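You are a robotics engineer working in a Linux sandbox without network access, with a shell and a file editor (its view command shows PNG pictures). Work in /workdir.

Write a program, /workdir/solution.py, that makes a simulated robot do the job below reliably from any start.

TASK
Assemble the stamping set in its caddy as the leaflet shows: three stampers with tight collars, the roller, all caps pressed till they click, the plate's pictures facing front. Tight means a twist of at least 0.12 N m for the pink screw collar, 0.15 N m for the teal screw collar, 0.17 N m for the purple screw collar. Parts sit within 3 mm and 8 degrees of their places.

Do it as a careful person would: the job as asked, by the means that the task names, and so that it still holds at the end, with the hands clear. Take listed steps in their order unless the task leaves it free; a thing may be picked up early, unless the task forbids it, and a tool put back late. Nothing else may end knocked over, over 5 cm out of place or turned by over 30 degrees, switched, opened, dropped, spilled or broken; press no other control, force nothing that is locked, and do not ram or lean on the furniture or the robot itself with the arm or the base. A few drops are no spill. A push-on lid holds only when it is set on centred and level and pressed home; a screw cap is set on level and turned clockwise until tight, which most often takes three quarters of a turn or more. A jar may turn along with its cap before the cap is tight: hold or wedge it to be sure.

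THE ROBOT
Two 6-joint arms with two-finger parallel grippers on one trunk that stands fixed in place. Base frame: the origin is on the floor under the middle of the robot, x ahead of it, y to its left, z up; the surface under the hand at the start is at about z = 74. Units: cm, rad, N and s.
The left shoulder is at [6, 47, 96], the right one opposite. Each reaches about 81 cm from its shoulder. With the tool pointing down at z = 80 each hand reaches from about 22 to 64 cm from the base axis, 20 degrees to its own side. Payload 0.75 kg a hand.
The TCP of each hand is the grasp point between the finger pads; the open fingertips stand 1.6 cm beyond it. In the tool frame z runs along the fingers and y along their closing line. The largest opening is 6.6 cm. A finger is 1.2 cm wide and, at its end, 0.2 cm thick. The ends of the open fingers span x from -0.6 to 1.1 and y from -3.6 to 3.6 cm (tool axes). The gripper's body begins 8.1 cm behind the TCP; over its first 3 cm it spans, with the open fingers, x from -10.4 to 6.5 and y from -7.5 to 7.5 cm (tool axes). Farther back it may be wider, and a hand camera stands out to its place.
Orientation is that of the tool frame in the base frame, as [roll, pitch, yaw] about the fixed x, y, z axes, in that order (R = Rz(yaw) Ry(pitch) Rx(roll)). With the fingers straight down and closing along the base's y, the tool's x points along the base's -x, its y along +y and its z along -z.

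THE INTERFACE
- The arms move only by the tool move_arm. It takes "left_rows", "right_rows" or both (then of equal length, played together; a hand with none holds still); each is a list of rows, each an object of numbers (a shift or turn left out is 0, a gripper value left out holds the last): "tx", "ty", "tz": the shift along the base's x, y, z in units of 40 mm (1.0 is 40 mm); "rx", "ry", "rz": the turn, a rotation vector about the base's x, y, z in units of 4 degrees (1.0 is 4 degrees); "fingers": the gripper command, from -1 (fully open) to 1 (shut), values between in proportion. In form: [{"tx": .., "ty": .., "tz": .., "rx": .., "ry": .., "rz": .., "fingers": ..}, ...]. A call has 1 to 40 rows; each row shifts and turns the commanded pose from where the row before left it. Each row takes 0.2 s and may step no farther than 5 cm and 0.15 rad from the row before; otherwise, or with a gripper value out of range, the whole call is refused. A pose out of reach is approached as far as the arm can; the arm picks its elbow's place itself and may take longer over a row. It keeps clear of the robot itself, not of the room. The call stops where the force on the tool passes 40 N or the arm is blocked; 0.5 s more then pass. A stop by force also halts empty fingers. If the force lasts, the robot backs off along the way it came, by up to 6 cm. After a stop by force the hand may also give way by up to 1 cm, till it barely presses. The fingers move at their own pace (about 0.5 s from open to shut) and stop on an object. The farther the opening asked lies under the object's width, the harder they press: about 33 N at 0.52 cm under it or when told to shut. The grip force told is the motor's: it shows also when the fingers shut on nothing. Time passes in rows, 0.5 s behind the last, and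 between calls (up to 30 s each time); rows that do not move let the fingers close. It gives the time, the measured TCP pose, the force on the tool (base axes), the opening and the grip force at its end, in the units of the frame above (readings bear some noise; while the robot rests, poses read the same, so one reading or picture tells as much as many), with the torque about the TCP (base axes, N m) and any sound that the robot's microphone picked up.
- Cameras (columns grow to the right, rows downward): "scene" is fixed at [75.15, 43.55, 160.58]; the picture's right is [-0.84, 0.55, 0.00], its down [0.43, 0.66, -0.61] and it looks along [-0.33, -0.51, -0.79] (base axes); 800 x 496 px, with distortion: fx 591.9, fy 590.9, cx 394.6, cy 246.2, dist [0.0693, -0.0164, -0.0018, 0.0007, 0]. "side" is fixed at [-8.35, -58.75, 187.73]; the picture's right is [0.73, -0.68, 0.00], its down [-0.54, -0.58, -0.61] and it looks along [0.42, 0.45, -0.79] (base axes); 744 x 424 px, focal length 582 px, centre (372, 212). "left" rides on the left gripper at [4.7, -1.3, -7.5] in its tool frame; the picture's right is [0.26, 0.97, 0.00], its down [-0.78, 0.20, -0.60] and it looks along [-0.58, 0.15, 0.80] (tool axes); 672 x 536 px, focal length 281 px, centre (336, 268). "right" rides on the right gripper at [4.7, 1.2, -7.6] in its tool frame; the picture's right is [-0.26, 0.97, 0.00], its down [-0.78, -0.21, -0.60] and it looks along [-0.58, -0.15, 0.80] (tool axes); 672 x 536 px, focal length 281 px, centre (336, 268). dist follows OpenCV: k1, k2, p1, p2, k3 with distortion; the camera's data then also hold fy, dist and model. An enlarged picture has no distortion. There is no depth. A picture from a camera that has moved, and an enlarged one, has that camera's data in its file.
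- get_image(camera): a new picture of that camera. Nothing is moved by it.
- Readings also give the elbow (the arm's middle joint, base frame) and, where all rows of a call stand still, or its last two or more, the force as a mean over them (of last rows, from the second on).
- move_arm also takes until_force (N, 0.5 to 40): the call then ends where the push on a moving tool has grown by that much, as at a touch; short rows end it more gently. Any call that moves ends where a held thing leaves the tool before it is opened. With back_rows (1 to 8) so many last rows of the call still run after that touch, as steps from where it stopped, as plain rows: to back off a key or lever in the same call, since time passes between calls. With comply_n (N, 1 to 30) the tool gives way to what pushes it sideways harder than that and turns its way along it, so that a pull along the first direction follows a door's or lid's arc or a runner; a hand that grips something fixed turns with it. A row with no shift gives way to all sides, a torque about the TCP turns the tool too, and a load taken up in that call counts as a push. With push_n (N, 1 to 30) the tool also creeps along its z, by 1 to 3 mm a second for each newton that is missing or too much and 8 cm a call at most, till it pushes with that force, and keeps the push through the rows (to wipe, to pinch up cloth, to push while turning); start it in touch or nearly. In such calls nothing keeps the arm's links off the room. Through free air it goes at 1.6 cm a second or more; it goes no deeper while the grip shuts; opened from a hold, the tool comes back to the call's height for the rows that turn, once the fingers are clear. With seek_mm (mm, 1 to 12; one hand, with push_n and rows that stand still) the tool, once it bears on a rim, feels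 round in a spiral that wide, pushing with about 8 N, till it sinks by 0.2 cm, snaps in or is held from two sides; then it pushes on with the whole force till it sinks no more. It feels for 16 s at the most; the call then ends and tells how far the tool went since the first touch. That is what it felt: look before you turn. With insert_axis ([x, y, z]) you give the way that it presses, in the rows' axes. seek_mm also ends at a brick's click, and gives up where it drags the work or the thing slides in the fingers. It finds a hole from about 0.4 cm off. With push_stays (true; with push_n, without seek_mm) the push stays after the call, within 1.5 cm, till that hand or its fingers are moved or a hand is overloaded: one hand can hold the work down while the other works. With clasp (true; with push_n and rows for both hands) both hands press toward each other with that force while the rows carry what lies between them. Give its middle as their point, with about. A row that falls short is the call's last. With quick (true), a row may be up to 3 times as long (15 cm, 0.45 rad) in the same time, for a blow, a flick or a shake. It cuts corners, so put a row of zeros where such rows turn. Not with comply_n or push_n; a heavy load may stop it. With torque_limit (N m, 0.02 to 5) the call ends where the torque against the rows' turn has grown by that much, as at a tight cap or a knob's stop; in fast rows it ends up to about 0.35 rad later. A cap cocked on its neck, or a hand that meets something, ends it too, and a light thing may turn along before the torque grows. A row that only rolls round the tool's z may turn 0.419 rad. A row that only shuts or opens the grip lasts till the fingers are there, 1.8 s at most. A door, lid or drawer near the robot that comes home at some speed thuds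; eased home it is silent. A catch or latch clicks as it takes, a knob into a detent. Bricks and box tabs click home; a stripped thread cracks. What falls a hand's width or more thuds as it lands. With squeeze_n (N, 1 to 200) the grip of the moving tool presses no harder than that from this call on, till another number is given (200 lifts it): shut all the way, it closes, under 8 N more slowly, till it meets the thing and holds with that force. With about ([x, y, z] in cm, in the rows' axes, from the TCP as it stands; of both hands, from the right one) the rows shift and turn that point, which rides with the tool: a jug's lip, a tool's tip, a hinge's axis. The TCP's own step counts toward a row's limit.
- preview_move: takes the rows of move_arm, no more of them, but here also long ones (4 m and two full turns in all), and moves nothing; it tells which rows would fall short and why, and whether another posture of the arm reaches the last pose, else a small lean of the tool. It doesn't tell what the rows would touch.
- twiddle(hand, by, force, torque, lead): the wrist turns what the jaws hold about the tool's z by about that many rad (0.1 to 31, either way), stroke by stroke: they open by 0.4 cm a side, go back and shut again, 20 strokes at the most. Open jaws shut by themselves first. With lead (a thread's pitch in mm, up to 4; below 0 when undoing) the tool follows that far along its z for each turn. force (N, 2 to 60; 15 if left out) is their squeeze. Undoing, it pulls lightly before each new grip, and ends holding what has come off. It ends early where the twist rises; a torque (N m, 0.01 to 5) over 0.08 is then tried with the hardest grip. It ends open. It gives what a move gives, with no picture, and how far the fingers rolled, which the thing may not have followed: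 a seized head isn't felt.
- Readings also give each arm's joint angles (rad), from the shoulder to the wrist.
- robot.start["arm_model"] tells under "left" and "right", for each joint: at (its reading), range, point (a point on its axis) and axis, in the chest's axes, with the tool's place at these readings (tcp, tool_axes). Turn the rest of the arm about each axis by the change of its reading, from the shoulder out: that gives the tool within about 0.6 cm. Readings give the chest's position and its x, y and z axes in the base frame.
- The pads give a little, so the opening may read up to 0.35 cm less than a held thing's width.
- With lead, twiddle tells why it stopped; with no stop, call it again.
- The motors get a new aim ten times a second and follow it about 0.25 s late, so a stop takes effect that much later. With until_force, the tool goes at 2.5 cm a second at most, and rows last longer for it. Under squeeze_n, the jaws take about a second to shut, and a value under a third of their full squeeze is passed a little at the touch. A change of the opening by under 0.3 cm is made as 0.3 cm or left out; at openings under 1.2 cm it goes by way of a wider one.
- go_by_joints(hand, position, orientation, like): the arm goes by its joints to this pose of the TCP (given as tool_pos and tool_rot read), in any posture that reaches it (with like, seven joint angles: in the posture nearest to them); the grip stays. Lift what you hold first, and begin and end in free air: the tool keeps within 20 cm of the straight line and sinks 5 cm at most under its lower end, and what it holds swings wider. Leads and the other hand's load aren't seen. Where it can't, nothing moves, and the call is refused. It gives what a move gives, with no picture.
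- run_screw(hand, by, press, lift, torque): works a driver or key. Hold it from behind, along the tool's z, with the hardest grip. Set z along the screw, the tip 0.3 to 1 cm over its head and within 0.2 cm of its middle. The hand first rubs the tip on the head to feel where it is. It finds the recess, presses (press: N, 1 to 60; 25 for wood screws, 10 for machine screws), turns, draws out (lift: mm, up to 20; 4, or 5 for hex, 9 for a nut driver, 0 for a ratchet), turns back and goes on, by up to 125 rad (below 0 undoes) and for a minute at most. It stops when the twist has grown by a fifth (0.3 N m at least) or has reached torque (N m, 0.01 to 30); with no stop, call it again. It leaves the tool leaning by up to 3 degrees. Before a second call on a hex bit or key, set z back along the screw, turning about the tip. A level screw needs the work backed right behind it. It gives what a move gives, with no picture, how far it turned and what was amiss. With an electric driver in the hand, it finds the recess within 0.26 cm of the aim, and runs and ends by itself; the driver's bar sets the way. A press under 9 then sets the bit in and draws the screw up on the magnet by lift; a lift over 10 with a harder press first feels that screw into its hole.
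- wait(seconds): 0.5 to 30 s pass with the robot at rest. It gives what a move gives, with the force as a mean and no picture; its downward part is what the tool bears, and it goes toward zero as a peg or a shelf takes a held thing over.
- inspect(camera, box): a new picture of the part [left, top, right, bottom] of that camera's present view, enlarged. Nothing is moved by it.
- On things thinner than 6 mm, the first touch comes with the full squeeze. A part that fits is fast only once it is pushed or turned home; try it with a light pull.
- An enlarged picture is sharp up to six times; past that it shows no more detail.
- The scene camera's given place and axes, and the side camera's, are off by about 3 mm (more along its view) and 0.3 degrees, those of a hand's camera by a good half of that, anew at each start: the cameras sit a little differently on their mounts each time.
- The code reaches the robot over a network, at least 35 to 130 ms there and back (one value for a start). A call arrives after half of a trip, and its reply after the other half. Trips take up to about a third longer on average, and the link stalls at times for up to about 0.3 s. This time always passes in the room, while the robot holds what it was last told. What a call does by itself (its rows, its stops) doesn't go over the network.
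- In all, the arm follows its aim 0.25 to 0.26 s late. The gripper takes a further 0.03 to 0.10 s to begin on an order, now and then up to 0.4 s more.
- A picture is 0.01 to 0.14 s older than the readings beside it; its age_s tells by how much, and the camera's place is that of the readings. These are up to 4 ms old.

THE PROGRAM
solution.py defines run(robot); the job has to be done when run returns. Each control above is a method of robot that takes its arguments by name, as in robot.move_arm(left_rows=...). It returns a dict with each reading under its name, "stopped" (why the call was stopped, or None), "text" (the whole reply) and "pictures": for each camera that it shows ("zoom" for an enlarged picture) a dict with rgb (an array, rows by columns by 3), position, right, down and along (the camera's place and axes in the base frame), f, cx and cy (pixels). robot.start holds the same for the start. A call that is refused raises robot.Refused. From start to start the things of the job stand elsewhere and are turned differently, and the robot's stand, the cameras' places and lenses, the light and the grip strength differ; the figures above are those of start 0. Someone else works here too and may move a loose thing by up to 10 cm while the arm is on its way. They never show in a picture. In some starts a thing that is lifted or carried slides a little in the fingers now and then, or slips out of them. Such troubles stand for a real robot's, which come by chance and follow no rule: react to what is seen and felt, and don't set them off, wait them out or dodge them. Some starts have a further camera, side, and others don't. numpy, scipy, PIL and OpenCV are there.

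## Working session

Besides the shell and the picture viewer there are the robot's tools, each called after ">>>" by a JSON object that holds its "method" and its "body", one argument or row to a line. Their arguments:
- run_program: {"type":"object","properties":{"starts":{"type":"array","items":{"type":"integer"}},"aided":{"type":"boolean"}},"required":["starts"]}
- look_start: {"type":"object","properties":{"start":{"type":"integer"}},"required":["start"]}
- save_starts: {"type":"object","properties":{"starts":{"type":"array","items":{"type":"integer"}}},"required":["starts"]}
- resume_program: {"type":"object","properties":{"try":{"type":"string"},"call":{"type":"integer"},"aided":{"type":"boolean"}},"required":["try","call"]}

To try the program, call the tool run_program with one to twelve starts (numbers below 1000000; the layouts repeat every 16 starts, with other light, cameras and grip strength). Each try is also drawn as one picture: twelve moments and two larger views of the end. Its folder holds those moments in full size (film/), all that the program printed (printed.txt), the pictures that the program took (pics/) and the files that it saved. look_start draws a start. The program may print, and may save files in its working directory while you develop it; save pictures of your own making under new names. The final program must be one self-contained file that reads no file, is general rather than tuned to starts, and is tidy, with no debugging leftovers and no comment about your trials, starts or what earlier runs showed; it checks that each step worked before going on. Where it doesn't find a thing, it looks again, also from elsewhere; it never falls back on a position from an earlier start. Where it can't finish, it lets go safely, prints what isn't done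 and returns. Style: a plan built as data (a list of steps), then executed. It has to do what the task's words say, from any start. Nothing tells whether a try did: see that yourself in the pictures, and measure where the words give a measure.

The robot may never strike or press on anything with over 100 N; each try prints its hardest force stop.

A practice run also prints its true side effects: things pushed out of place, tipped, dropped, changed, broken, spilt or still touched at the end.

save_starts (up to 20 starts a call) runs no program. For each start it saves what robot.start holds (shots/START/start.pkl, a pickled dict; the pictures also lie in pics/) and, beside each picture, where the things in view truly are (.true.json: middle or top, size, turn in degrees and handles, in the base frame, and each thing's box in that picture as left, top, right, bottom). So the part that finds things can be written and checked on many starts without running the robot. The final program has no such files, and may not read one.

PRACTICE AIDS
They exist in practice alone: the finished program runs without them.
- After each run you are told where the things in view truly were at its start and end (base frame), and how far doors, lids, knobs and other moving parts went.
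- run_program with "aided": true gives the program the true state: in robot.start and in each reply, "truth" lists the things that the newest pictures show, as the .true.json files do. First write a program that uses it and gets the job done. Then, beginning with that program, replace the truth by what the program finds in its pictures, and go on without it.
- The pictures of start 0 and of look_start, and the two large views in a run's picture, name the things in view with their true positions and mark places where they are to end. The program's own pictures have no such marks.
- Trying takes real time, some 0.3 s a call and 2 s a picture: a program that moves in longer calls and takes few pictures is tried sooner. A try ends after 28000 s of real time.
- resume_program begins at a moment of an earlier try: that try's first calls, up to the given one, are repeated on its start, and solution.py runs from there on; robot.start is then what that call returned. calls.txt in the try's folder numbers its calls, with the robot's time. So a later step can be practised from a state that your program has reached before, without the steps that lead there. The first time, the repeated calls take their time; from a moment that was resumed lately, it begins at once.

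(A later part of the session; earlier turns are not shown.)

```bash
cd /workdir; cat src/30_view.py src/35_caddy.py
```

```text
# ---------------------------------------------------------------- pictures

# Hue and its spread in degrees, and the saturations between which a colour begins to count.
HUES = {'pink': (343, 22, 0.14, 0.3), 'teal': (183, 22, 0.2, 0.36), 'purple': (268, 20, 0.16, 0.3),
        'yellow': (46, 12, 0.44, 0.58)}


def ramp(value, low, high):
    return np.clip((value - low) / (high - low), 0, 1)


def camera_of(picture):
    return make_pose(picture['position'], np.array([picture[k] for k in ('right', 'down', 'along')]).T)


def upright_pose(pose):
    """The pose with its axes made exactly square."""
    return make_pose(pose[:3, 3], Rotation.from_matrix(pose[:3, :3]).as_matrix())


class Image:
    """Pixels and the feature maps made from them.

    Fineness is in pixels per cm; clear marks the usable pixels; zones number the backgrounds.
    """

    def __init__(self, rgb, fineness=None):
        self.rgb, self.fineness, self.maps = rgb, fineness, {}
        self.clear = np.ones(rgb.shape[:2], np.uint8)
        self.zones = np.zeros_like(self.clear)

    def balance(self, gain):
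        self.rgb, self.maps = cv2.transform(self.rgb, np.diag(gain)), {}

    def feature(self, name):
        if name not in self.maps:
            self.maps[name] = self.compute(name).astype(np.float32)
        return self.maps[name]

    def compute(self, name):
        if name == 'smooth':
            return cv2.GaussianBlur(self.rgb.astype(np.float32), (0, 0), 0.8)
        smooth = self.feature('smooth')
        if name == 'hsv':
            return cv2.cvtColor(smooth / 255, cv2.COLOR_RGB2HSV)
        if name == 'light':
            return np.log(smooth.mean(2) + 15)
        if name == 'warmth':
            return np.log((smooth[..., 0] + 15) / (smooth[..., 2] + 15))
        if name == 'blue':
            red, green, blue = np.moveaxis(smooth, 2, 0)
            blueness = (blue - np.maximum(green, 2 * red - green)) / (blue + 30)
            behind = [blueness[self.zones == zone] for zone in np.unique(self.zones)]
            usual = np.clip(max(np.percentile(values, 35) for values in behind if values.size > blueness.size / 12), 0, 0.13)
            return ramp(blueness, usual + 0.03, usual + 0.2)
        hue, saturation, value = np.moveaxis(self.feature('hsv'), 2, 0)
        if name == 'saturation':
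            return saturation
        if name == 'pale':
            return self.paleness() * ramp(saturation, 0.4, 0.28)
        middle, width, pale, full = HUES[name]
        fitting = ramp(np.abs(wrap(hue - middle, 360)), 1.4 * width, 0.8 * width)
        return fitting * ramp(saturation, pale, full) * ramp(saturation * value, 0.02, 0.05)

    def paleness(self):
        """How much whiter each pixel is than any background that may lie behind it."""
        result = np.ones(self.clear.shape, np.float32)
        margin = np.ones((2 * int(0.25 * self.fineness) + 3,) * 2, np.uint8)
        for zone in np.unique(self.zones):
            inside = (self.zones == zone) & (self.clear > 0)
            if inside.sum() > self.fineness ** 2:
                filled = np.where(inside[..., None], self.rgb, np.median(self.rgb[inside], 0).astype(np.uint8))
                behind = cv2.medianBlur(filled, min(int(4.5 * self.fineness) * 2 + 1, 255))
                red, _, blue = np.moveaxis(np.log((self.feature('smooth') + 15) / (behind + 15.0)), 2, 0)
                whiter = ramp(np.maximum(blue, 1.6 * (blue - red) + 0.3 * np.minimum(red, 0)), 0.03, 0.2)
                near = cv2.dilate((self.zones == zone).astype(np.uint8), margin) > 0
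                result[near] = np.minimum(result, whiter)[near]
        return result

    def evidence(self, colour):
        """How much each pixel looks like a part of this colour, the glints on it included."""
        likeness = self.feature(colour)
        if colour in ('pale', 'blue'):
            return likeness
        if (colour, 'glints') not in self.maps:
            light, glints = self.feature('light'), np.zeros_like(likeness)
            for outline in cv2.findContours((likeness > 0.5).astype(np.uint8), cv2.RETR_EXTERNAL, cv2.CHAIN_APPROX_SIMPLE)[0]:
                if len(outline) > 8:
                    hull = cv2.fillConvexPoly(np.zeros_like(self.clear), cv2.convexHull(outline), 1) > 0
                    usual = np.median(light[hull & (likeness > 0.5)])
                    glints[hull] = ramp(light[hull], usual + 0.2, usual + 0.5) * ramp(self.feature('warmth')[hull], 0.25, 0.12)
            self.maps[colour, 'glints'] = np.maximum(likeness, 0.8 * glints)
        return self.maps[colour, 'glints']


class View(Image):
    """A picture and the pose of its camera."""

    def __init__(self, picture, pose):
        self.pose, self.registered, rgb = pose, False, picture['rgb']
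        self.focal = np.array([picture['f'], picture.get('fy', picture['f'])])
        self.centre = np.array([picture['cx'], picture['cy']]) - 0.5
        if 'dist' in picture:
            matrix = np.array([[self.focal[0], 0, self.centre[0]], [0, self.focal[1], self.centre[1]], [0, 0, 1]])
            rgb = cv2.undistort(rgb, matrix, np.asarray(picture['dist'], float))
        super().__init__(rgb)

    def crop(self, point, half, fineness):
        """The view straight toward a point, out to half cm from it, at no more than this fineness."""
        along = unit(point - self.eye)
        right = unit(np.cross(self.pose[:3, 1], along))
        axes, distance = np.c_[right, np.cross(along, right), along], norm(point - self.eye)
        native = self.scale(point)
        fineness = min(fineness, max(native, 8.0))
        size, focal = 2 * int(half * fineness), fineness * distance
        grid = np.dstack([*(np.indices((size, size))[::-1] - (size - 1) / 2) / focal, np.ones((size, size))])
        pixels = self.project(self.eye + grid @ axes.T * distance)
        rgb = cv2.GaussianBlur(self.rgb, (0, 0), 0.4 * native / fineness) if native > 1.3 * fineness else self.rgb
        crop = View({'rgb': self.sample(rgb, pixels), 'f': focal, 'cx': size / 2, 'cy': size / 2}, make_pose(self.eye, axes))
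        crop.fineness = fineness
        crop.clear = (self.sample(self.clear.astype(np.float32), pixels) > 0.99).astype(np.uint8)
        return crop

    @property
    def eye(self):
        return self.pose[:3, 3]

    def local(self, points):
        return (points - self.eye) @ self.pose[:3, :3]

    def project(self, points):
        local = self.local(points)
        return local[..., :2] / np.maximum(local[..., 2:], 0.3) * self.focal + self.centre

    def scale(self, point):
        """Pixels per cm at this point."""
        return self.focal[0] / max(self.local(point)[2], 1.0)

    def on_level(self, pixels, height):
        rays = np.concatenate([(pixels - self.centre) / self.focal, np.ones_like(pixels[..., :1])], -1)
        rays = rays @ self.pose[:3, :3].T
        return self.eye + rays * (height - self.eye[2]) / np.minimum(rays[..., 2:], -1e-3)

    @staticmethod
    def sample(image, pixels):
        flat = np.clip(pixels, -1e4, 1e4).astype(np.float32).reshape(-1, pixels.shape[-2], 2)
        values = cv2.remap(image, flat, None, cv2.INTER_LINEAR)
        return values.reshape(pixels.shape[:-1] + image.shape[2:])

    def hide(self, points, margin, mask=None, value=0):
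        """Blanks the convex body with these corners, and margin pixels round it."""
        local = self.local(points)
        ahead, behind = local[local[:, 2] >= 0.5], local[local[:, 2] < 0.5]
        if not len(ahead):
            return
        share = (ahead[:, None, 2:] - 0.5) / (ahead[:, None, 2:] - behind[None, :, 2:])
        local = np.r_[ahead, (ahead[:, None] + share * (behind[None] - ahead[:, None])).reshape(-1, 3)]
        hull = cv2.convexHull(np.round(local[:, :2] / local[:, 2:] * self.focal + self.centre).astype(np.int32))
        mask = self.clear if mask is None else mask
        cv2.fillConvexPoly(mask, hull, value)
        cv2.polylines(mask, [hull], True, value, max(1, int(2 * margin)))


@dataclass
class Edges:
    """Points on a model's edges, the outward normals in the picture and what to look for there."""
    points: np.ndarray
    normals: np.ndarray
    style: np.ndarray
    colour: str = ''


OUTLINE, CREASE, DARKER, WARMER = range(4)


def edge_strength(view, edges, pixels):
    """How much each place along each normal (at half-pixel steps) looks like the edge sought."""
    def fall(values, gap):
        padded = np.pad(values, [(0, 0), (gap, gap)] + [(0, 0)] * (values.ndim - 2), 'edge')
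        return padded[:, :-2 * gap], padded[:, 2 * gap:]

    if not edges.colour:
        darker = np.subtract(*fall(view.sample(view.feature('light'), pixels), 2))
        warmer = -np.subtract(*fall(view.sample(view.feature('warmth'), pixels), 2))
        return np.where(edges.style[:, None] == DARKER, darker, warmer)
    inner, outer = fall(view.sample(view.feature('smooth'), pixels), 2)
    contrast = norm(inner - outer, axis=-1) / (0.5 * norm(inner + outer, axis=-1) + 50)
    on_outline = edges.style[:, None] == OUTLINE
    if edges.colour == 'pale':
        bluer = (inner - outer)[..., 2] / (0.5 * (inner + outer)[..., 2] + 30)
        greyer = -np.subtract(*fall(view.sample(view.feature('saturation'), pixels), 2))
        return np.where(on_outline, 1.5 * (np.maximum(bluer, 0) + np.maximum(greyer, 0)), contrast)
    inside, outside = fall(view.sample(view.feature(edges.colour), pixels), 5)
    return contrast * np.where(on_outline, inside * (1 - 0.85 * outside), np.maximum(inside, outside))


def find_edges(view, edges, reach, clear):
    """Distances (pixels) along the normals to the picture's edges, and which were found and in view."""
    steps = np.arange(-np.ceil(reach) - 2.5, np.ceil(reach) + 2.6, 0.5)
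    middles = view.project(edges.points)
    pixels = middles[:, None] + steps[:, None] * edges.normals[:, None]
    usable = view.sample(clear, pixels) > 0
    strength = edge_strength(view, edges, pixels)
    peaks = (strength >= np.roll(strength, 1, 1)) & (strength >= np.roll(strength, -1, 1))
    peaks &= (np.abs(steps) <= reach) & np.roll(usable, 3, 1) & np.roll(usable, -3, 1)
    best = np.clip(np.argmax(strength * peaks * np.exp(-0.7 * (steps / reach) ** 2), 1), 1, len(steps) - 2)
    rows = np.arange(len(best))
    before, peak, after = (strength[rows, best + k] for k in (-1, 0, 1))
    offsets = steps[best] + 0.25 * np.clip((before - after) / np.minimum(before - 2 * peak + after, -1e-6), -1, 1)
    middle = len(steps) // 2
    in_view = usable[:, middle - 3] & usable[:, middle + 3] & (view.local(edges.points)[:, 2] > 2)
    return offsets, in_view & peaks[rows, best] & (peak > 0.025), in_view


@dataclass
class Fit:
    pose: np.ndarray
    information: np.ndarray
    support: float
    count: int


def fit_edges(views, model, pose, freedom, reaches, pivot=None, masks=None):
    """Fits a pose to the edges in the views.

    model(view, pose) gives the edges; freedom is the 6 x n matrix whose columns are the
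    twists about the pivot, one standard deviation long, by which the pose may be off.
    """
    pivot = pose[:3, 3] if pivot is None else pivot
    start, amounts = shift(-pivot) @ pose, np.zeros(freedom.shape[1])
    masks = masks or [view.clear for view in views]
    information, support, count = np.zeros((6, 6)), 0.0, 0
    for reach in reaches:
        slopes, offsets, count = [np.zeros((0, 6))], [np.zeros(0)], 0
        for view, clear in zip(views, masks):
            edges = model(view, pose)
            if not len(edges.points):
                continue
            offset, found, in_view = find_edges(view, edges, reach, clear)
            local, normals = view.local(edges.points[found]), edges.normals[found] * view.focal
            along = np.c_[normals, -(normals * local[:, :2]).sum(1) / local[:, 2]] / local[:, 2:]
            along = along @ view.pose[:3, :3].T
            slopes.append(np.c_[along, np.cross(edges.points[found] - pivot - freedom[:3] @ amounts, along)])
            offsets.append(offset[found])
            count += in_view.sum()
        slopes, offsets = np.concatenate(slopes), np.concatenate(offsets)
        design, change, width = slopes @ freedom, np.zeros_like(amounts), max(0.3 * reach, 0.6)
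        weights = np.ones(len(offsets))
        for spread in (2 * width, width, width, width):
            weights = 1 / (1 + ((offsets - design @ change) / spread) ** 2) ** 2 / (2 * width) ** 2
            normal = design.T @ (design * weights[:, None]) + np.eye(len(amounts))
            change = np.linalg.solve(normal, design.T @ (weights * offsets) - amounts)
        amounts = amounts + change
        twist = freedom @ amounts
        pose = make_pose(pivot + twist[:3], rotation_of(twist[3:])) @ start
        information = slopes.T @ (slopes * weights[:, None])
        support = (np.abs(offsets - design @ change) < 0.6 * reach).sum() / max(count, 1)
    return Fit(pose, information, support, count)


def best_placing(view, feature, points, signs, place, spread, tries=1500, rounds=5, seed=0):
    """Searches by sampling for the placing at which a pattern of signs best matches a feature map.

    place(amounts) gives the poses of the pattern's points for rows of amounts.
    """
    random = np.random.default_rng(seed)
    image = np.dstack([cv2.GaussianBlur(feature, (0, 0), 1.5), view.clear.astype(np.float32)])
    middle, scatter, best, score = np.zeros(len(spread)), np.diag(spread), None, -1.0
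    for _ in range(rounds):
        amounts = middle + random.standard_normal((tries, len(spread))) @ scatter.T
        amounts[0] = middle if best is None else best
        values, seen = np.moveaxis(view.sample(image, view.project(apply(place(amounts), points))), -1, 0)
        total = seen.sum(1, keepdims=True) + 1e-6
        values = values - (values * seen).sum(1, keepdims=True) / total
        pattern = signs - (signs * seen).sum(1, keepdims=True) / total
        scores = (values * pattern * seen).sum(1) / np.sqrt(
            (values ** 2 * seen).sum(1) * (pattern ** 2 * seen).sum(1) + 1.0)
        scores *= np.minimum(total[:, 0] / (0.35 * len(points)), 1)
        elite = amounts[np.argsort(-scores)[:25]]
        best, score = elite[0], scores.max()
        middle = elite[:5].mean(0)
        scatter = np.linalg.cholesky(np.cov(elite.T) + np.diag((0.02 * spread) ** 2))
    return best, score


# ---------------------------------------------------------------- the caddy and its board
# The caddy's frame lies in the middle of its top, x away from the robot.

CADDY_HALF, CADDY_HEIGHT, CHAMFER = np.array([5.31, 13.21]), 2.4, 0.23
BOARD_MIDDLE, BOARD_HALF, BOARD_HEIGHT = np.array([-5.0, 0.0]), np.array([14.9, 31.4]), 0.8
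SOCKETS = {'pink': (-1.9, 10.3), 'teal': (-1.9, 3.9), 'purple': (-1.9, -3.3), 'yellow': (-1.9, -10.3)}
SOCKET_SIZES = {'pink': 1.11, 'teal': 1.51, 'purple': 1.91, 'yellow': 0.885}
SLOT_MIDDLE, SLOT_HALF = np.array([3.7, 0.5]), np.array([0.15, 3.05])
TABLE_HEIGHT = 74.0
SURE_SUPPORT, LEAST_SUPPORT = 0.92, 0.65


def side_points(middle, normal, distance, half_length, count):
    """Points along a straight side, each with that side's normal."""
    places = np.linspace(-half_length, half_length, count)[:, None] * np.cross(Z, normal)
    return np.c_[np.r_[middle, 0] + normal * distance + places, np.tile(normal, (count, 1))]


def rectangle_points(middle, half, corner, spacing):
    sides = []
    for axis, sign in itertools.product((0, 1), (-1, 1)):
        length = half[1 - axis] - corner
        if length > 0:
            sides.append(side_points(middle, sign * np.eye(3)[axis], half[axis], length, int(2 * length / spacing) + 2))
    return np.concatenate(sides)


def caddy_rim():
    """Points on the edges of the caddy's top, and the walls' outward normals."""
    holes = [rectangle_points(SLOT_MIDDLE, SLOT_HALF, 0.3, 0.7)]
    for colour, middle in SOCKETS.items():
        size = SOCKET_SIZES[colour]
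        sides, half, count = (14, 0.0, 1) if colour == 'yellow' else (6, 0.42 * size, 4)
        holes += [side_points(middle, normal, size, half, count)
                  for normal in compass(np.arange(sides) * 2 * np.pi / sides)]
    rim = np.r_[rectangle_points((0, 0), CADDY_HALF, 1.4, 0.6), np.concatenate(holes) * [1, 1, 1, -1, -1, -1]]
    return rim[:, :3], rim[:, 3:]


CADDY_RIM = caddy_rim()
BOARD_RIM = np.split(rectangle_points(BOARD_MIDDLE, BOARD_HALF, 1.4, 1.2), 2, 1)


def picture_normals(view, points, tangents, outward):
    """Unit normals in the picture of the edges through the points, on their outward side."""
    pixels = view.project(points)
    along = unit(view.project(points + 0.01 * tangents) - pixels)
    normals = along[:, ::-1] * [-1, 1]
    return normals * np.sign(((view.project(points + 0.01 * outward) - pixels) * normals).sum(1))[:, None]


def caddy_edges(view, pose, with_board=False):
    """The edges of the caddy, and of the board under it as long as the caddy has not been touched."""
    eye = apply(inv(pose), view.eye[None])[0]
    points, walls = CADDY_RIM
    chamfer_seen = ((walls + Z) * (eye - points)).sum(1, keepdims=True) > 0
    top = points - CHAMFER * np.where(chamfer_seen, Z, walls)
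    points, sides = BOARD_RIM if with_board else np.zeros((2, 0, 3))
    side_seen = (sides * (eye - points)).sum(1, keepdims=True) > 0
    board = points - Z * (CADDY_HEIGHT + BOARD_HEIGHT / 2 * side_seen)
    points, outward = apply(pose, np.r_[top, board]), np.r_[walls, sides] @ pose[:3, :3].T
    style = np.r_[np.full(len(top), DARKER), np.full(len(board), WARMER)]
    return Edges(points, picture_normals(view, points, np.cross(Z, outward), outward), style)


def caddy_pattern():
    """Points on the bright caddy (+1) and on the dark board and in the sockets (-1)."""
    top, board = rectangle_points((0, 0), CADDY_HALF, 1.0, 1.0), -CADDY_HEIGHT * Z
    bright = [top[:, :3] - top[:, 3:] * inset for inset in (0.5, 1.2)]
    dark = [top[:, :3] + top[:, 3:] * offset + board for offset in (2.2, 3.6)]
    ring = compass(np.arange(8) * np.pi / 4)
    for colour, middle in SOCKETS.items():
        bright.append(np.r_[middle, 0] + ring * (SOCKET_SIZES[colour] + 0.8))
        dark.append(np.r_[middle, 0] + ring * SOCKET_SIZES[colour] * 0.55)
    bright, dark = np.concatenate(bright), np.concatenate(dark)
    return np.r_[bright, dark], np.r_[np.ones(len(bright)), -np.ones(len(dark))]


CADDY_PATTERN = caddy_pattern()
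CADDY_TINT = np.array([1.05, 1.0, 0.91])


def white_balance(view, caddy):
    """The gains for red, green and blue that give the caddy's top its true tint, or None if too little of it shows."""
    points, signs = CADDY_PATTERN
    pixels = view.project(apply(caddy, points[signs > 0]))
    colours = view.sample(view.rgb, pixels)[view.sample(view.clear, pixels) > 0]
    if len(colours) < 30:
        return None
    gain = CADDY_TINT / np.maximum(np.median(colours, 0), 1)
    return gain / gain.mean()


def caddy_look(view):
    """High on the cream caddy, low on the grey board and on coloured things."""
    warmth = view.feature('warmth')
    return view.feature('light') + 2 * np.minimum(warmth, 0.15) - 2 * np.maximum(view.feature('saturation') - 0.25, 0)


def find_caddy(view):
    """The caddy's pose from a view of the whole table, or None."""
    height = TABLE_HEIGHT + BOARD_HEIGHT + CADDY_HEIGHT
    look, found = caddy_look(view), []
    for x, y in itertools.product((36, 46, 56), (-22, -10, 2, 14)):
        def place(amounts):
            return shift(np.array([x, y, height]) + amounts * [1, 1, 0]) @ turn(Z, amounts[:, 2])
        amounts, score = best_placing(view, look, *CADDY_PATTERN, place, np.array([4, 4, 0.15]), 500, 4)
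        found.append((score, place(amounts[None])[0]))
    score, pose = max(found, key=lambda item: item[0])
    fit = fit_edges([view], partial(caddy_edges, with_board=True), pose, np.diag([1, 1, 0, 0, 0, 0.05]), (6, 4, 3, 2, 2))
    return fit.pose if score > 0.55 and fit.support > 0.35 else None


def fit_caddy(view, caddy, freedom, mask, with_board=False):
    """Fits the caddy, which may seem off by the freedom's twists about the eye; its own edges give the support."""
    def place(amounts):
        return nudge(shift(view.eye), amounts @ freedom.T) @ shift(-view.eye) @ caddy

    doubt = view.focal[0] * norm(freedom[3:]) + view.scale(caddy[:3, 3]) * norm(freedom[:3])
    reaches, fits = [r for r in (14, 10, 7, 5) if r < 1.5 * doubt] + [4, 3, 2, 2], []
    for seed in range(8 if doubt > 14 else 1):
        start = caddy
        if seed:
            spread = np.full(freedom.shape[1], 1.2)
            start = place(best_placing(view, caddy_look(view), *CADDY_PATTERN, place, spread, seed=seed)[0][None])[0]
        fit = fit_edges([view], partial(caddy_edges, with_board=with_board), start, freedom, reaches, view.eye, [mask])
        offsets, found, in_view = find_edges(view, caddy_edges(view, fit.pose), 2, mask)
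        fits.append(replace(fit, support=(found & (np.abs(offsets) < 1.2)).sum() / max(in_view.sum(), 25), count=in_view.sum()))
        if fits[-1].support > SURE_SUPPORT or (seed > 1 and max(fit.count for fit in fits) < 25):
            break
    return max(fits, key=lambda fit: fit.support)


def sliding_freedom(view, caddy, reach):
    """The twists about the eye by which the caddy may have slid on the board."""
    turning = np.r_[np.cross(Z, view.eye - caddy[:3, 3]), Z] / 15
    return reach * np.c_[np.eye(6)[:, :2], turning]


LEAFLET_HALF, LEAFLET_LEAN = 21.0, rad(30)


def leaflet_pattern():
    """Points on the white leaflet (+1) and on the table in front of it and beside it (-1)."""
    across, up = np.linspace(-1, 1, 30)[:, None] * Y, np.sin(LEAFLET_LEAN) * X + np.cos(LEAFLET_LEAN) * Z
    white = [across * (LEAFLET_HALF - 0.7) + up * height for height in (0.6, 1.5)]
    wood = [across * (LEAFLET_HALF + 3) - X * ahead for ahead in (0.6, 1.5)]
    for side, height in itertools.product((-Y, Y), (1, 2, 3, 4, 5)):
        white.append([side * (LEAFLET_HALF - inset) + up * height for inset in (0.7, 2.0)])
        wood.append([side * (LEAFLET_HALF + offset) + up * height for offset in (0.7, 2.0)])
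    white, wood = np.concatenate(white), np.concatenate(wood)
    return np.r_[white, wood], np.r_[np.ones(len(white)), -np.ones(len(wood))]


def find_leaflet(views, caddy):
    """The pose of the middle of the leaflet's lower edge, or None."""
    points, signs = leaflet_pattern()
    beyond = caddy @ shift([BOARD_MIDDLE[0] + BOARD_HALF[0] + 8, 0, -CADDY_HEIGHT - BOARD_HEIGHT])

    def place(amounts):
        return beyond @ shift(amounts * [1, 1, 0]) @ turn(Z, amounts[:, 2])

    found = []
    for view in views:
        amounts, score = best_placing(view, -10 * view.feature('saturation'), points, signs, place, np.array([3, 8, 0.15]))
        pose = place(amounts[None])[0]
        found.append((score * view.sample(view.clear, view.project(apply(pose, points))).mean() ** 0.5, pose))
    score, pose = max(found, key=lambda item: item[0])
    return pose if score > 0.5 else None
```

```bash
cd /workdir; cat dev/lg.py dev/v1.py dev/v2.py dev/rl.py dev/ed.py dev/ins.py
```

```text
import sys,re
# lg.py RUN START FROM TO : log lines between call numbers
run,st,a,b=sys.argv[1],sys.argv[2],int(sys.argv[3]),int(sys.argv[4])
n=0
for l in open(f'/workdir/runs/{run}_start{st}/log.txt'):
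    m=re.search(r'#(\d+)',l)
    if m: n=int(m.group(1))
    if a<=n<=b: print(re.sub(r' +',' ',l.rstrip())[:190])
from rl import *
import sys
run=sys.argv[1]; ns=[int(a) for a in sys.argv[2:]]
L=looks(run); ims=[]
if not ns: print([(l['n'],l['hand'][0]) for l in L][:40]); sys.exit()
for l in L:
    if l['n'] in ns:
        v=lview(l); im=np.ascontiguousarray(load(l['file'])['rgb'].copy())
        e=caddy_edges(v,l['caddy'])
        for p in v.project(e.points):
            if abs(p).max()<2000: cv2.circle(im,tuple(np.round(p*16).astype(int)),16,(255,0,0),-1,cv2.LINE_AA,4)
        cv2.putText(im,str(l['n']),(5,20),0,.7,(255,255,0),2); ims.append(im)
while len(ims)%2: ims.append(ims[0]*0)
cv2.imwrite('/workdir/tmp/a.png',np.concatenate([np.concatenate(ims[i:i+2],1) for i in range(0,len(ims),2)])[...,::-1])
from rl import *
import sys
# v2.py RUN n n n : crops round the held part with the model drawn
run=sys.argv[1]; ns=[int(a) for a in sys.argv[2:]]
L=looks(run); ims=[]
for i,l in enumerate(L):
    if l['n'] in ns:
        v=lview(l); c=v.crop(apply(l['tool'],PAD[None]+[0,0,1.5])[0],6,33); im=np.ascontiguousarray(c.rgb.copy())
        im=cv2.resize(im,(400,400)); k=400/c.rgb.shape[0]
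        for n,(pose,pl,s) in l['parts'].items():
            if pose is not None and norm(pose[:3,3]-l['tool'][:3,3])<8:
                for _,px in outlines(c,SHAPES[n],pose): cv2.polylines(im,[np.round(px*16*k).astype(np.int32)],True,(0,255,0) if n==l['held'] else (255,255,0),1,cv2.LINE_AA,4)
        print(l['n'],'tcp',l['tool'][:3,3]-l['off'],'q',l['q'])
        ims.append(tag(im,str(l['n'])))
sheet(ims,min(3,len(ims)),'/workdir/tmp/a.png')
from dv import *
from util import load
def looks(run):
    d=glob.glob(f'/workdir/runs/{run}*')[0]; L=pickle.load(open(d+'/looks.pkl','rb'))
    import os
    F=sorted([f for f in glob.glob(d+'/pics/*.png') if f.endswith(('left.png','right.png')) and not os.path.basename(f).startswith('000')],key=lambda f:int(os.path.basename(f).split('_')[0]))
    if len(F)!=len(L): print('pics',len(F),'looks',len(L))
    for l,f in zip(L[::-1],F[::-1]): l['file']=f
    G={}
    for l in L:
        if l.get('gain') is None and G.get(l['hand']) is None: G[l['hand']]=white_balance(lview(l),l['caddy'])
    for l in L:
        if l.get('gain') is None: l['gain']=G.get(l['hand'])
    return L
def lview(l):
    f=l['file']
    v=View(load(f),l['pose'])
    for side in(-1,1): v.hide(apply(l['tool'],finger_corners(l['opening'],side)),6)
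    if l.get('gain') is not None: v.balance(l['gain'])
    return v
def lscene(l):
    sc=Scene(l['caddy']); sc.leaflet=l['leaflet']
    for n,(pose,pl,s) in l['parts'].items(): p=sc.parts[n]; p.pose,p.placed,p.score=pose,pl,s
    return sc
def drawpart(im,v,shape,pose,col=(0,255,0)):
    for _,px in outlines(v,shape,pose): cv2.polylines(im,[np.round(px*16).astype(np.int32)],True,col,1,cv2.LINE_AA,4)
    return im
def up(im,k): return cv2.resize(im,None,fx=k,fy=k,interpolation=cv2.INTER_CUBIC)
def sub(path,a,b,n=1):
    path='/workdir/src/'+path if not path.startswith('/') else path
    s=open(path).read(); assert a in s,(path,a); open(path,'w').write(s.replace(a,b,n))
def between(path,a,b,new):
    path='/workdir/src/'+path if not path.startswith('/') else path
    s=open(path).read(); i=s.index(a); j=s.index(b,i) if b else len(s); open(path,'w').write(s[:i]+new+s[j:])
import sys,re,glob,collections
run=sys.argv[1]; st=collections.defaultdict(list)
for f in sorted(glob.glob(f'/workdir/runs/{run}_start*/log.txt')):
    s=re.search(r'start(\d+)',f).group(1); cur=None
    for l in open(f):
        if l.startswith('STEP') or 'grasp' in l: cur=None
        m=re.search(r'#(\d+) INS (.*) (seat|rest) (\S+)',l)
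        if m and m.group(3)=='seat':
            kind=m.group(2).split()[-1] if m.group(2)!='end cap' else 'endcap'
            if cur is None: cur=[s,m.group(1),m.group(2),[]]; st[kind].append(cur)
            cur[3].append(float(m.group(4)))
for k,v in st.items():
    print(k,len(v),'tries',collections.Counter(len(c[3]) for c in v).most_common(),'last',sorted(round(c[3][-1],1) for c in v)[-5:])
    for c in v:
        if len(c[3])>1: print('    ',c)
```

```bash
cd /workdir; python dev/lg.py 027 48 1160 1290; echo ------; python dev/lg.py 027 53 1265 1330; echo -----; python dev/lg.py 027 54 1345 1420
```

```text
 #1160 look right: not registered
 #1160 held s0.87 sup1.00 w2.73 foot [1.29 0.02 1.83] err [0.14 0.3 0.15] tilt 0/1
 #1160 stray pink collar s0.48 sup0.36 moved [-0.04 0.05 0.01] err [0.16 0.06 0.01] tilt 1/0
 land 4 [0.14 0.07 0.28] trim [ 0. 3. 4. -1. 1. -1.]
 #1169 look right: not registered
 #1169 held s0.94 sup1.00 w2.73 foot [1.29 0.03 1.83] err [0.13 0.26 0.1 ] tilt 1/1
 #1169 stray pink collar s0.48 sup0.30 moved [-0.03 0.06 0.01] err [0.17 0.07 0.01] tilt 1/0
 #1178 look right: not registered
 #1178 held s0.88 sup1.00 w2.73 foot [1.29 0.03 1.83] err [0.09 0.24 0.09] tilt 0/1
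 #1178 stray pink collar s0.49 sup0.31 moved [-0.05 0.09 0.01] err [0.14 0.1 0.01] tilt 1/0
 #1178 insert from [-0.02 0.03 1.22] [-0.2 0.1 -0.2] true [-0.1 -0.2 1.14]
 #1180 INS pink cap seat 0.41 F [-10. -11. 8.] | 11 d-4,6 | 51 d0,13
 #1183 look right: not registered
 #1183 held s0.94 sup0.98 w2.73 foot [1.3 0.02 1.83] err [0.13 0.27 0.16] tilt 0/1
 place seat right tilt 45 az 65 camz -0.7 q [ 0.83 1.06 0.79 0.39 0.58 -0.57]
 #1188 look right: not registered
 #1188 held s0.94 sup1.00 w2.73 foot [1.3 0.02 1.83] err [0.05 0.23 0.11] tilt 0/0
 #1188 stray pink collar s0.72 sup0.65 moved [-0.08 0.17 0.02] err [0.11 0.2 0.02] tilt 2/0
 #1197 look right: not registered
 #1197 held s0.87 sup0.96 w2.73 foot [1.3 0.03 1.83] err [0.06 0.25 0.09] tilt 0/1
 #1197 stray pink collar s0.70 sup0.61 moved [-0.05 0.19 0.03] err [0.14 0.22 0.02] tilt 2/0
 #1206 look right: not registered
 #1206 held s0.89 sup1.00 w2.73 foot [1.29 0.02 1.83] err [0.05 0.21 0.12] tilt 0/1
 #1206 stray pink collar s0.62 sup0.49 moved [-0.07 0.16 0.01] err [0.12 0.19 0.01] tilt 2/0
 #1206 insert from [-0.01 -0.01 1.16] [ 0.1 -0. -0.1] true [-0.06 -0.22 1.03]
 #1208 INS pink cap seat 0.14 F [-8. -8. 5.] | 7 d-3,2 | 24 d-8,1
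 #1213 look right: not registered
 #1213 check_seated pink cap s0.75 sup0.74 moved [-0.45 -0.16 0.28] err [-0.13 -0.22 0.34] tilt 4/0
 TROUBLE #1213 the pink cap does not sit right
 #1232 <genexpr> purple cap s0.89 sup0.84 moved [-0.09 0.15 -0.01] err [ 0.09 0.18 -0.22] tilt 2/0
 #1232 <genexpr> purple cap s0.89 sup0.85 moved [-0.1 0.14 -0.02] err [ 0.08 0.17 -0.22] tilt 2/0
 #1232 <genexpr> purple cap s0.91 sup0.90 moved [-0.26 0.06 0.02] err [-0.1 0.06 -0.19] tilt 2/0
 #1232 <genexpr> teal cap s0.82 sup0.68 moved [-0.16 0.06 -0. ] err [ 0.01 0.07 -0.01] tilt 2/0
 #1232 <genexpr> teal cap s0.86 sup0.74 moved [-0.16 0.06 -0. ] err [ 0.01 0.07 -0.01] tilt 2/0
 #1232 <genexpr> teal cap s0.83 sup0.71 moved [-0.17 0.05 0. ] err [ 0. 0.05 -0.01] tilt 2/0
 #1232 <genexpr> pink collar s0.88 sup0.95 moved [-0.15 0.11 0. ] err [0.02 0.13 0. ] tilt 2/0
 #1232 <genexpr> pink collar s0.88 sup0.94 moved [-0.15 0.12 0. ] err [0.03 0.13 0. ] tilt 2/0
 #1232 <genexpr> pink collar s0.88 sup0.90 moved [-0.21 0.03 0.01] err [-0.04 0.04 0.01] tilt 2/0
 #1232 survey 1s caddy [53.99 -2.17 77.2 ] leaflet [71.22 -9.19]
STEP 13 press purple cap #1232 t1928
 #1249 move_arm STOP stopped in row 3 (right hand): the force on the tool passed its limit at 40 N (the readings are from after the
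 TROUBLE #1250 stopped in row 3 (right hand): the force on the tool passed its limit at 40 N (the readings are from after the stop); the commanded pose is now the measured one
 #1269 <genexpr> purple cap s0.88 sup0.83 moved [-0.09 0.17 -0.01] err [ 0.1 0.2 -0.22] tilt 2/0
 #1269 <genexpr> purple cap s0.90 sup0.87 moved [-0.09 0.16 -0.01] err [ 0.1 0.19 -0.21] tilt 2/0
 #1269 <genexpr> purple cap s0.91 sup0.90 moved [-0.24 0.07 0.02] err [-0.08 0.08 -0.19] tilt 2/0
 #1269 <genexpr> teal cap s0.82 sup0.68 moved [-0.16 0.07 -0. ] err [ 0.01 0.07 -0.01] tilt 2/0
 #1269 <genexpr> teal cap s0.86 sup0.75 moved [-0.16 0.06 -0. ] err [ 0.01 0.07 -0.01] tilt 2/0
 #1269 <genexpr> teal cap s0.84 sup0.73 moved [-0.17 0.05 0. ] err [ 0.01 0.06 -0. ] tilt 2/0
 #1269 <genexpr> pink collar s0.88 sup0.95 moved [-0.15 0.12 0. ] err [0.03 0.14 0. ] tilt 2/0
 #1269 <genexpr> pink collar s0.88 sup0.94 moved [-0.15 0.12 0. ] err [0.03 0.14 0. ] tilt 2/0
 #1269 <genexpr> pink collar s0.90 sup0.93 moved [-0.2 0.03 0.01] err [-0.03 0.03 0.01] tilt 2/0
 #1269 survey 1s caddy [53.99 -2.17 77.2 ] leaflet [71.22 -9.19]
STEP 16 put pink cap #1269 t1966
 grasp left tilt 18 az -75 camz -0.3 q [-0.65 0.8 1.1 -0.25 0.97 0.77] h1.3 rise 2.4 1 0.7s
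 restate True left [ 3. 6. -12. 3. 11. -9.] -> [ 3. 6. -9. -1. -4. 3.]
 #1275 locate s0.99 [52.02 8.11 82.28] err [ 0.23 -0.02 0.08] tilt 1/0
 grasp left tilt 22 az -74 camz -0.4 q [-0.63 0.77 1.18 -0.32 0.87 0.85] h1.3 rise 2.3 1 0.8s
 #1279 locate s0.99 [52.03 8.11 82.31] err [ 0.24 -0.03 0.11] tilt 1/0
 => truth [51.3, 8.3, 82.2] tilt 0 yaw -145.0 off seat [-0.3 -0. -0.06]
STEP 17 press pink cap #1279 t1984
------
 #1269 check_seated teal cap s0.97 sup0.96 moved [ 0.04 -0.01 0.04] err [-0.02 0.1 0.03] tilt 0/0
 => truth [41.7, 1.8, 82.1] tilt 0 yaw 0.0 off seat [ 0.07 -0.12 0. ]
STEP 16 put pink cap #1269 t1998
 grasp right tilt 23 az 135 camz -0.4 q [ 0.41 0.35 2.34 0.62 0.69 -2.53] h1.3 rise 2.3 1 0.5s
 #1279 look right: not registered
 #1279 locate s0.96 [ 26.42 -30.4 75.82] err [-0.21 0.08 0.02] tilt 0/0
 grasp right tilt 23 az 134 camz -0.4 q [ 0.42 0.35 2.34 0.63 0.69 -2.52] h1.3 rise 2.3 1 0.5s
 #1283 look right: not registered
 #1283 locate s0.96 [ 26.44 -30.4 75.86] err [-0.19 0.08 0.06] tilt 0/0
 #1289 look right: not registered
 #1289 held s0.97 sup0.96 w2.85 foot [ 0.78 -0.01 2. ] err [-0.25 0.15 0.04] tilt 3/2
 #1291 look right: not registered
 #1291 held s0.99 sup1.00 w2.85 foot [ 0.79 -0.03 1.98] err [-0.19 0.11 0.02] tilt 2/2
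 place seat right tilt 21 az 60 camz -0.4 q [ 0.99 1.04 0.67 0.04 1.07 -0.11]
 #1296 held s0.85 sup0.83 w2.85 foot [ 0.82 -0.02 1.97] err [ 0.02 0.16 -0. ] tilt 0/3
 #1296 stray pink collar s0.91 sup0.97 moved [0.05 0.03 0.02] err [0.05 0.16 0.02] tilt 1/0
 #1301 look right: not registered
 #1301 held s0.85 sup0.85 w2.85 foot [ 0.83 -0.04 1.94] err [0.11 0.09 0.07] tilt 0/3
 #1301 stray pink collar s0.90 sup0.94 moved [0.15 0.06 0.02] err [0.16 0.19 0.02] tilt 2/0
 #1310 look right: not registered
 #1310 held s0.84 sup0.83 w2.85 foot [ 0.84 -0.04 1.92] err [0.16 0.07 0.13] tilt 0/3
 #1310 stray pink collar s0.89 sup0.93 moved [0.14 0.05 0.01] err [0.15 0.18 0.01] tilt 2/0
 #1310 insert from [ 0. -0.02 1.36] [-0.2 0.1 -0.3] true [-0.16 -0.08 1.23]
 #1312 INS pink cap seat 0.05 F [ -9. -14. 3.] | -29 d-2,2 | 15 d3,14
 #1317 check_seated pink cap s0.74 sup0.94 moved [0.17 0.23 0.26] err [0.02 0.07 0.11] tilt 8/11
 TROUBLE #1317 the pink cap does not sit right
-----
 #1348 look right: not registered
 #1348 held s0.68 sup0.65 w2.74 foot [1.2 0.02 1.83] err [0.09 0.14 0.15] tilt 0/2
 #1348 stray pink collar s0.65 sup0.44 moved [0.06 0.13 0.01] err [0.13 0.05 0.01] tilt 2/0
 #1357 look right: not registered
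 #1357 held s0.65 sup0.59 w2.74 foot [1.19 0.02 1.83] err [0.08 0.14 0.16] tilt 0/2
 #1357 stray pink collar s0.77 sup0.71 moved [0.1 0.18 0.03] err [0.17 0.1 0.03] tilt 2/0
 land 4 [-0.13 -0.12 -0.65] trim [ 2. 12. -7. -3. -1. 4.]
 #1366 look right: not registered
 #1366 held s0.67 sup0.63 w2.74 foot [1.2 0.02 1.83] err [0.05 0.1 0.16] tilt 0/2
 #1366 stray pink collar s0.75 sup0.66 moved [0.1 0.18 0.02] err [0.17 0.11 0.02] tilt 2/0
 #1366 insert from [-0.13 -0.13 0.7 ] [-0.5 0.1 -0. ] true [-0.18 -0.22 0.53]
 #1368 INS pink cap seat 0.63 F [2. 1. 2.] | 13 d-19,2 | 73 d10,9
 #1371 look right: not registered
 #1371 held s0.70 sup0.63 w2.74 foot [1.19 0.01 1.83] err [0.15 0.1 0.23] tilt 1/1
 place seat right tilt 36 az 60 camz -0.6 q [ 0.82 1.14 0.53 0.25 0.84 -0.25]
 #1376 look right: not registered
 #1376 held s0.74 sup0.71 w2.74 foot [1.2 0. 1.83] err [0.12 0.13 0.2 ] tilt 1/2
 #1376 stray pink collar s0.68 sup0.63 moved [0.09 0.17 0.02] err [0.17 0.09 0.02] tilt 2/0
 #1378 MOVED pink jelly [51.5, 8.3, 81.2] 0 -> [51.2, 8.9, 81.3] 8
 #1378 MOVED pink collar [51.5, 8.4, 80.8] 0 -> [51.3, 8.8, 80.9] 6
 #1385 look right: not registered
 #1385 held s0.61 sup0.56 w2.74 foot [1.2 0.01 1.83] err [0.07 0.1 0.12] tilt 0/1
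 #1385 stray pink collar s0.36 sup0.16 moved [-0.02 0.03 0. ] err [ 0.24 -0.37 -0.1 ] tilt 0/6
 #1390 look right: not registered
 #1390 held s0.62 sup0.58 w2.74 foot [1.2 0.02 1.84] err [0.06 0.12 0.09] tilt 1/2
 #1390 stray pink collar s0.40 sup0.22 moved [-0.02 -0.03 -0. ] err [ 0.24 -0.44 -0.1 ] tilt 0/5
 #1390 insert from [-0.04 0.01 1.23] [0.5 0.2 0.1] true [-0.1 -0.11 1.14]
 #1392 INS pink cap seat 0.10 F [11. 12. 5.] | 11 d12,3 | 20 d16,34
 #1397 look right: not registered
 #1397 check_seated pink cap s0.60 sup0.58 moved [-0.25 -0.27 0.46] err [-0.26 -0.43 0.53] tilt 4/0
 TROUBLE #1397 the pink cap does not sit right
 #1416 <genexpr> purple cap s0.98 sup0.99 moved [-0.01 -0.1 0.09] err [ 0.1 -0.21 0.08] tilt 0/0
 #1416 <genexpr> purple cap s0.96 sup0.95 moved [-0.01 -0.12 0.07] err [ 0.11 -0.23 0.07] tilt 0/0
 #1416 <genexpr> purple cap s0.95 sup0.94 moved [ 0. -0.13 0.06] err [ 0.12 -0.25 0.06] tilt 1/0
 #1416 <genexpr> teal cap s0.98 sup0.98 moved [ 0.05 -0.16 0.03] err [ 0.14 -0.19 0.02] tilt 1/0
 #1416 <genexpr> teal cap s0.98 sup1.00 moved [ 0.05 -0.16 0.02] err [ 0.14 -0.19 0.02] tilt 1/0
 #1416 <genexpr> teal cap s0.95 sup0.98 moved [-0.11 -0.08 0.02] err [-0.04 -0.1 0.01] tilt 1/0
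 #1416 <genexpr> pink collar s0.83 sup0.76 moved [-0.01 0.02 0. ] err [-0.05 -0.08 0. ] tilt 0/0
 #1416 <genexpr> pink collar s0.88 sup0.84 moved [ 0.03 -0.04 0.01] err [-0.01 -0.15 0.01] tilt 0/0
 #1416 <genexpr> pink collar s0.96 sup0.97 moved [-0.06 -0.03 0.01] err [-0.11 -0.14 0.01] tilt 1/0
 #1416 survey 1s caddy [53.96 -2.93 77.2 ] leaflet [71.7 -3.53]
 pink cap [51.8 7.04 82.73] s0.96 az -64 err [-0.26 -0.43 0.53] tilt 4/0
 handle [ 71.11 -32.85 75.97] s0.78 az -9 err [ 0.16 -0.02 0.07] tilt 80/80
STEP 16 put pink cap #1416 t2277
 grasp left tilt 19 az -59 camz -0.3 q [-0.66 0.83 1.04 -0.14 1.03 0.5 ] h1.3 rise 2.4 1 0.5s
```

```bash
cd /workdir; ls runs/027_start49 | grep -v state | head -20; ls dev; tail -5 runs/027_start49/printed.txt; tail -3 runs/027_start49/calls.txt | cut -c1-300
```

```text
calls.txt
film
film.png
log.txt
looks.pkl
pics
printed.txt
solution.py
an1.py
an2.py
an3.py
an4.py
an5.py
an6.py
an7.py
an8.py
an9.py
base.py
c1.py
c2.py
cad.py
cal1.py
cal2.py
cal3.py
dv.py
e1.py
ed.py
exp.py
exp_body.py
ins.py
lg.py
lib.py
m1.py
m10.py
m2.py
m3.py
m4.py
m5.py
m6.py
m7.py
m8.py
m9.py
pk.py
prof.py
rec.py
rig.py
rl.py
shp.py
shp2.py
sv.py
t1.py
t2.py
t3.py
t4.py
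t5.py
t6.py
t7.py
t8.py
tmp_v.py
u1.py
u2.py
u3.py
u4.py
u5.py
u6.py
util.py
v1.py
v2.py
w1.py
w2.py
w3.py
w4.py
w5.py
x1.py
x2.py
done 23 of 23 calls 1369 real 1586 []
1367 2127.0 s inspect
1368 2127.1 s inspect
1369 2127.2 s inspect
```

```bash
cd /workdir; python dev/lg.py 027 54 1470 1700 | grep -v genexpr | tail -50
```

```text
 #1582 held s0.75 sup1.00 w2.86 foot [0.81 0. 2.19] err [ 0. -0.04 -0.02] tilt 2/0
 place seat right tilt 20 az 45 camz -0.3 q [ 0.6 0.59 1.32 0.16 0.86 -0.18]
 #1587 held s0.90 sup0.96 w2.86 foot [ 0.81 -0. 2.21] err [0.21 0.06 0.06] tilt 1/2
 #1587 stray handle s0.39 sup0.52 moved [0. 0.01 0. ] err [ 0.15 -0.02 0. ] tilt 1/0
 #1590 held s0.93 sup0.98 w2.86 foot [0.81 0. 2.23] err [ 0.2 0.03 -0.01] tilt 0/1
 #1590 stray handle s0.45 sup0.62 moved [0. 0.01 0. ] err [0.15 0.01 0. ] tilt 1/0
 #1590 insert from [-0.04 0.02 0.99] [-0.2 0.2 0. ] true [-0.24 -0. 1. ]
 #1591 INS end cap seat -0.07 F [1. 1. 5.] | 3 d-4,14
 #1596 check_seated end cap s0.96 sup1.00 moved [-0.04 0.11 -0. ] err [0.2 0.01 0.1 ] tilt 1/0
 => truth [51.4, -12.2, 86.7] tilt 0 yaw -169.0 off seat [-0.24 0.11 -0.1 ]
STEP 21 press end cap #1596 t2561
 #1606 move_arm heard: snap
 #1611 check_seated end cap s0.88 sup0.88 moved [-0. -0.03 -0.02] err [ 0.14 -0.14 0.08] tilt 0/0
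 => truth [51.5, -12.2, 86.6] tilt 0 yaw -169.0 off seat [-0.14 0.11 -0.1 ]
STEP 22 put plate #1611 t2580
 grasp right tilt 30 az 92 camz -0.5 q [ 0.6 0.46 1.94 0.92 0.58 -1.58] h5.0 rise 2.6 4 0.2s
 #1617 look right: not registered
 #1617 locate s0.95 [ 38.04 -12.47 77.94] err [ 0.08 -0.04 0.14] tilt 5/5
 grasp right tilt 30 az 99 camz -0.5 q [ 0.59 0.48 1.88 0.89 0.67 -1.53] h5.0 rise 2.6 4 0.2s
 #1621 look right: not registered
 #1621 locate s0.95 [ 38.08 -12.26 77.82] err [0.13 0.16 0.02] tilt 5/5
 #1627 look right: not registered
 #1627 held s0.98 sup0.98 w0.10 foot [ 1.36 -0.01 6.09] err [ 0.09 0.08 -0. ] tilt 5/6
 #1629 look right: not registered
 #1629 held s0.97 sup0.97 w0.10 foot [1.3 0.01 6.09] err [ 0.14 0.03 -0.03] tilt 5/5
 place seat right tilt 30 az 81 camz -0.5 q [ 0.57 1.11 0.6 0.52 1.07 -1.11]
 #1634 held s0.82 sup0.82 w0.10 foot [ 1.21 -0.03 6.09] err [0.12 0.06 0.11] tilt 6/5
 land 4 [-0.27 0.07 -0.37] trim [ 0. 4. 8. 3. -3. -5.]
 #1643 look right: not registered
 #1643 held s0.91 sup0.91 w0.10 foot [ 1.26 -0.05 6.09] err [0.06 0.07 0.12] tilt 5/5
 #1652 look right: not registered
 #1652 held s0.95 sup0.95 w0.10 foot [ 1.25 -0.04 6.1 ] err [0.06 0.02 0.02] tilt 5/4
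 #1652 insert from [-0.04 0. 1.27] [-0.1 0.3 -0.2] true [-0.08 -0.01 1.26]
 #1654 INS plate seat 0.37 F [-10. -9. 5.] | 20 d-0,9 | 47 d9,12
 #1657 held s0.80 sup0.80 w0.10 foot [ 1.23 -0.07 6.11] err [ 0.18 0.05 -0.07] tilt 6/5
 place seat right tilt 30 az 83 camz -0.5 q [ 0.57 1.13 0.57 0.51 1.1 -1.1 ]
 restate True right [ 3. -15. 31. 4. -14. -9.] -> [ 2. -1. 20. 4. -9. -11.]
 #1662 look right: not registered
 #1662 held s0.95 sup0.95 w0.10 foot [ 1.22 -0.04 6.11] err [0.03 0.01 0.12] tilt 5/4
 #1671 look right: not registered
 #1671 held s0.95 sup0.95 w0.10 foot [ 1.19 -0.06 6.13] err [-0.03 0.1 0.12] tilt 5/5
 #1680 look right: not registered
 #1680 held s0.95 sup0.95 w0.10 foot [ 1.23 -0.06 6.14] err [-0.02 0.08 0.05] tilt 5/4
 #1683 look right: not registered
 #1683 held s0.95 sup0.95 w0.10 foot [ 1.21 -0.06 6.13] err [-0.05 0.11 0.11] tilt 5/4
 #1683 insert from [-0.02 0.01 1.27] [ 0.3 0. -0.2] true [ 0.04 -0.12 1.16]
 #1685 INS plate seat -0.21 F [-16. -10. 1.] | 6 d-6,12 | -11 d3,8
 #1690 look right: not registered
 #1690 check_seated plate s0.82 sup0.82 moved [0.08 0.14 0.02] err [ 0.14 0.41 -0.49] tilt 5/12
 => truth [56.9, -1.8, 79.1] tilt 12 yaw -90.0 off seat [-0.3 -0.31 0.5 ]
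```

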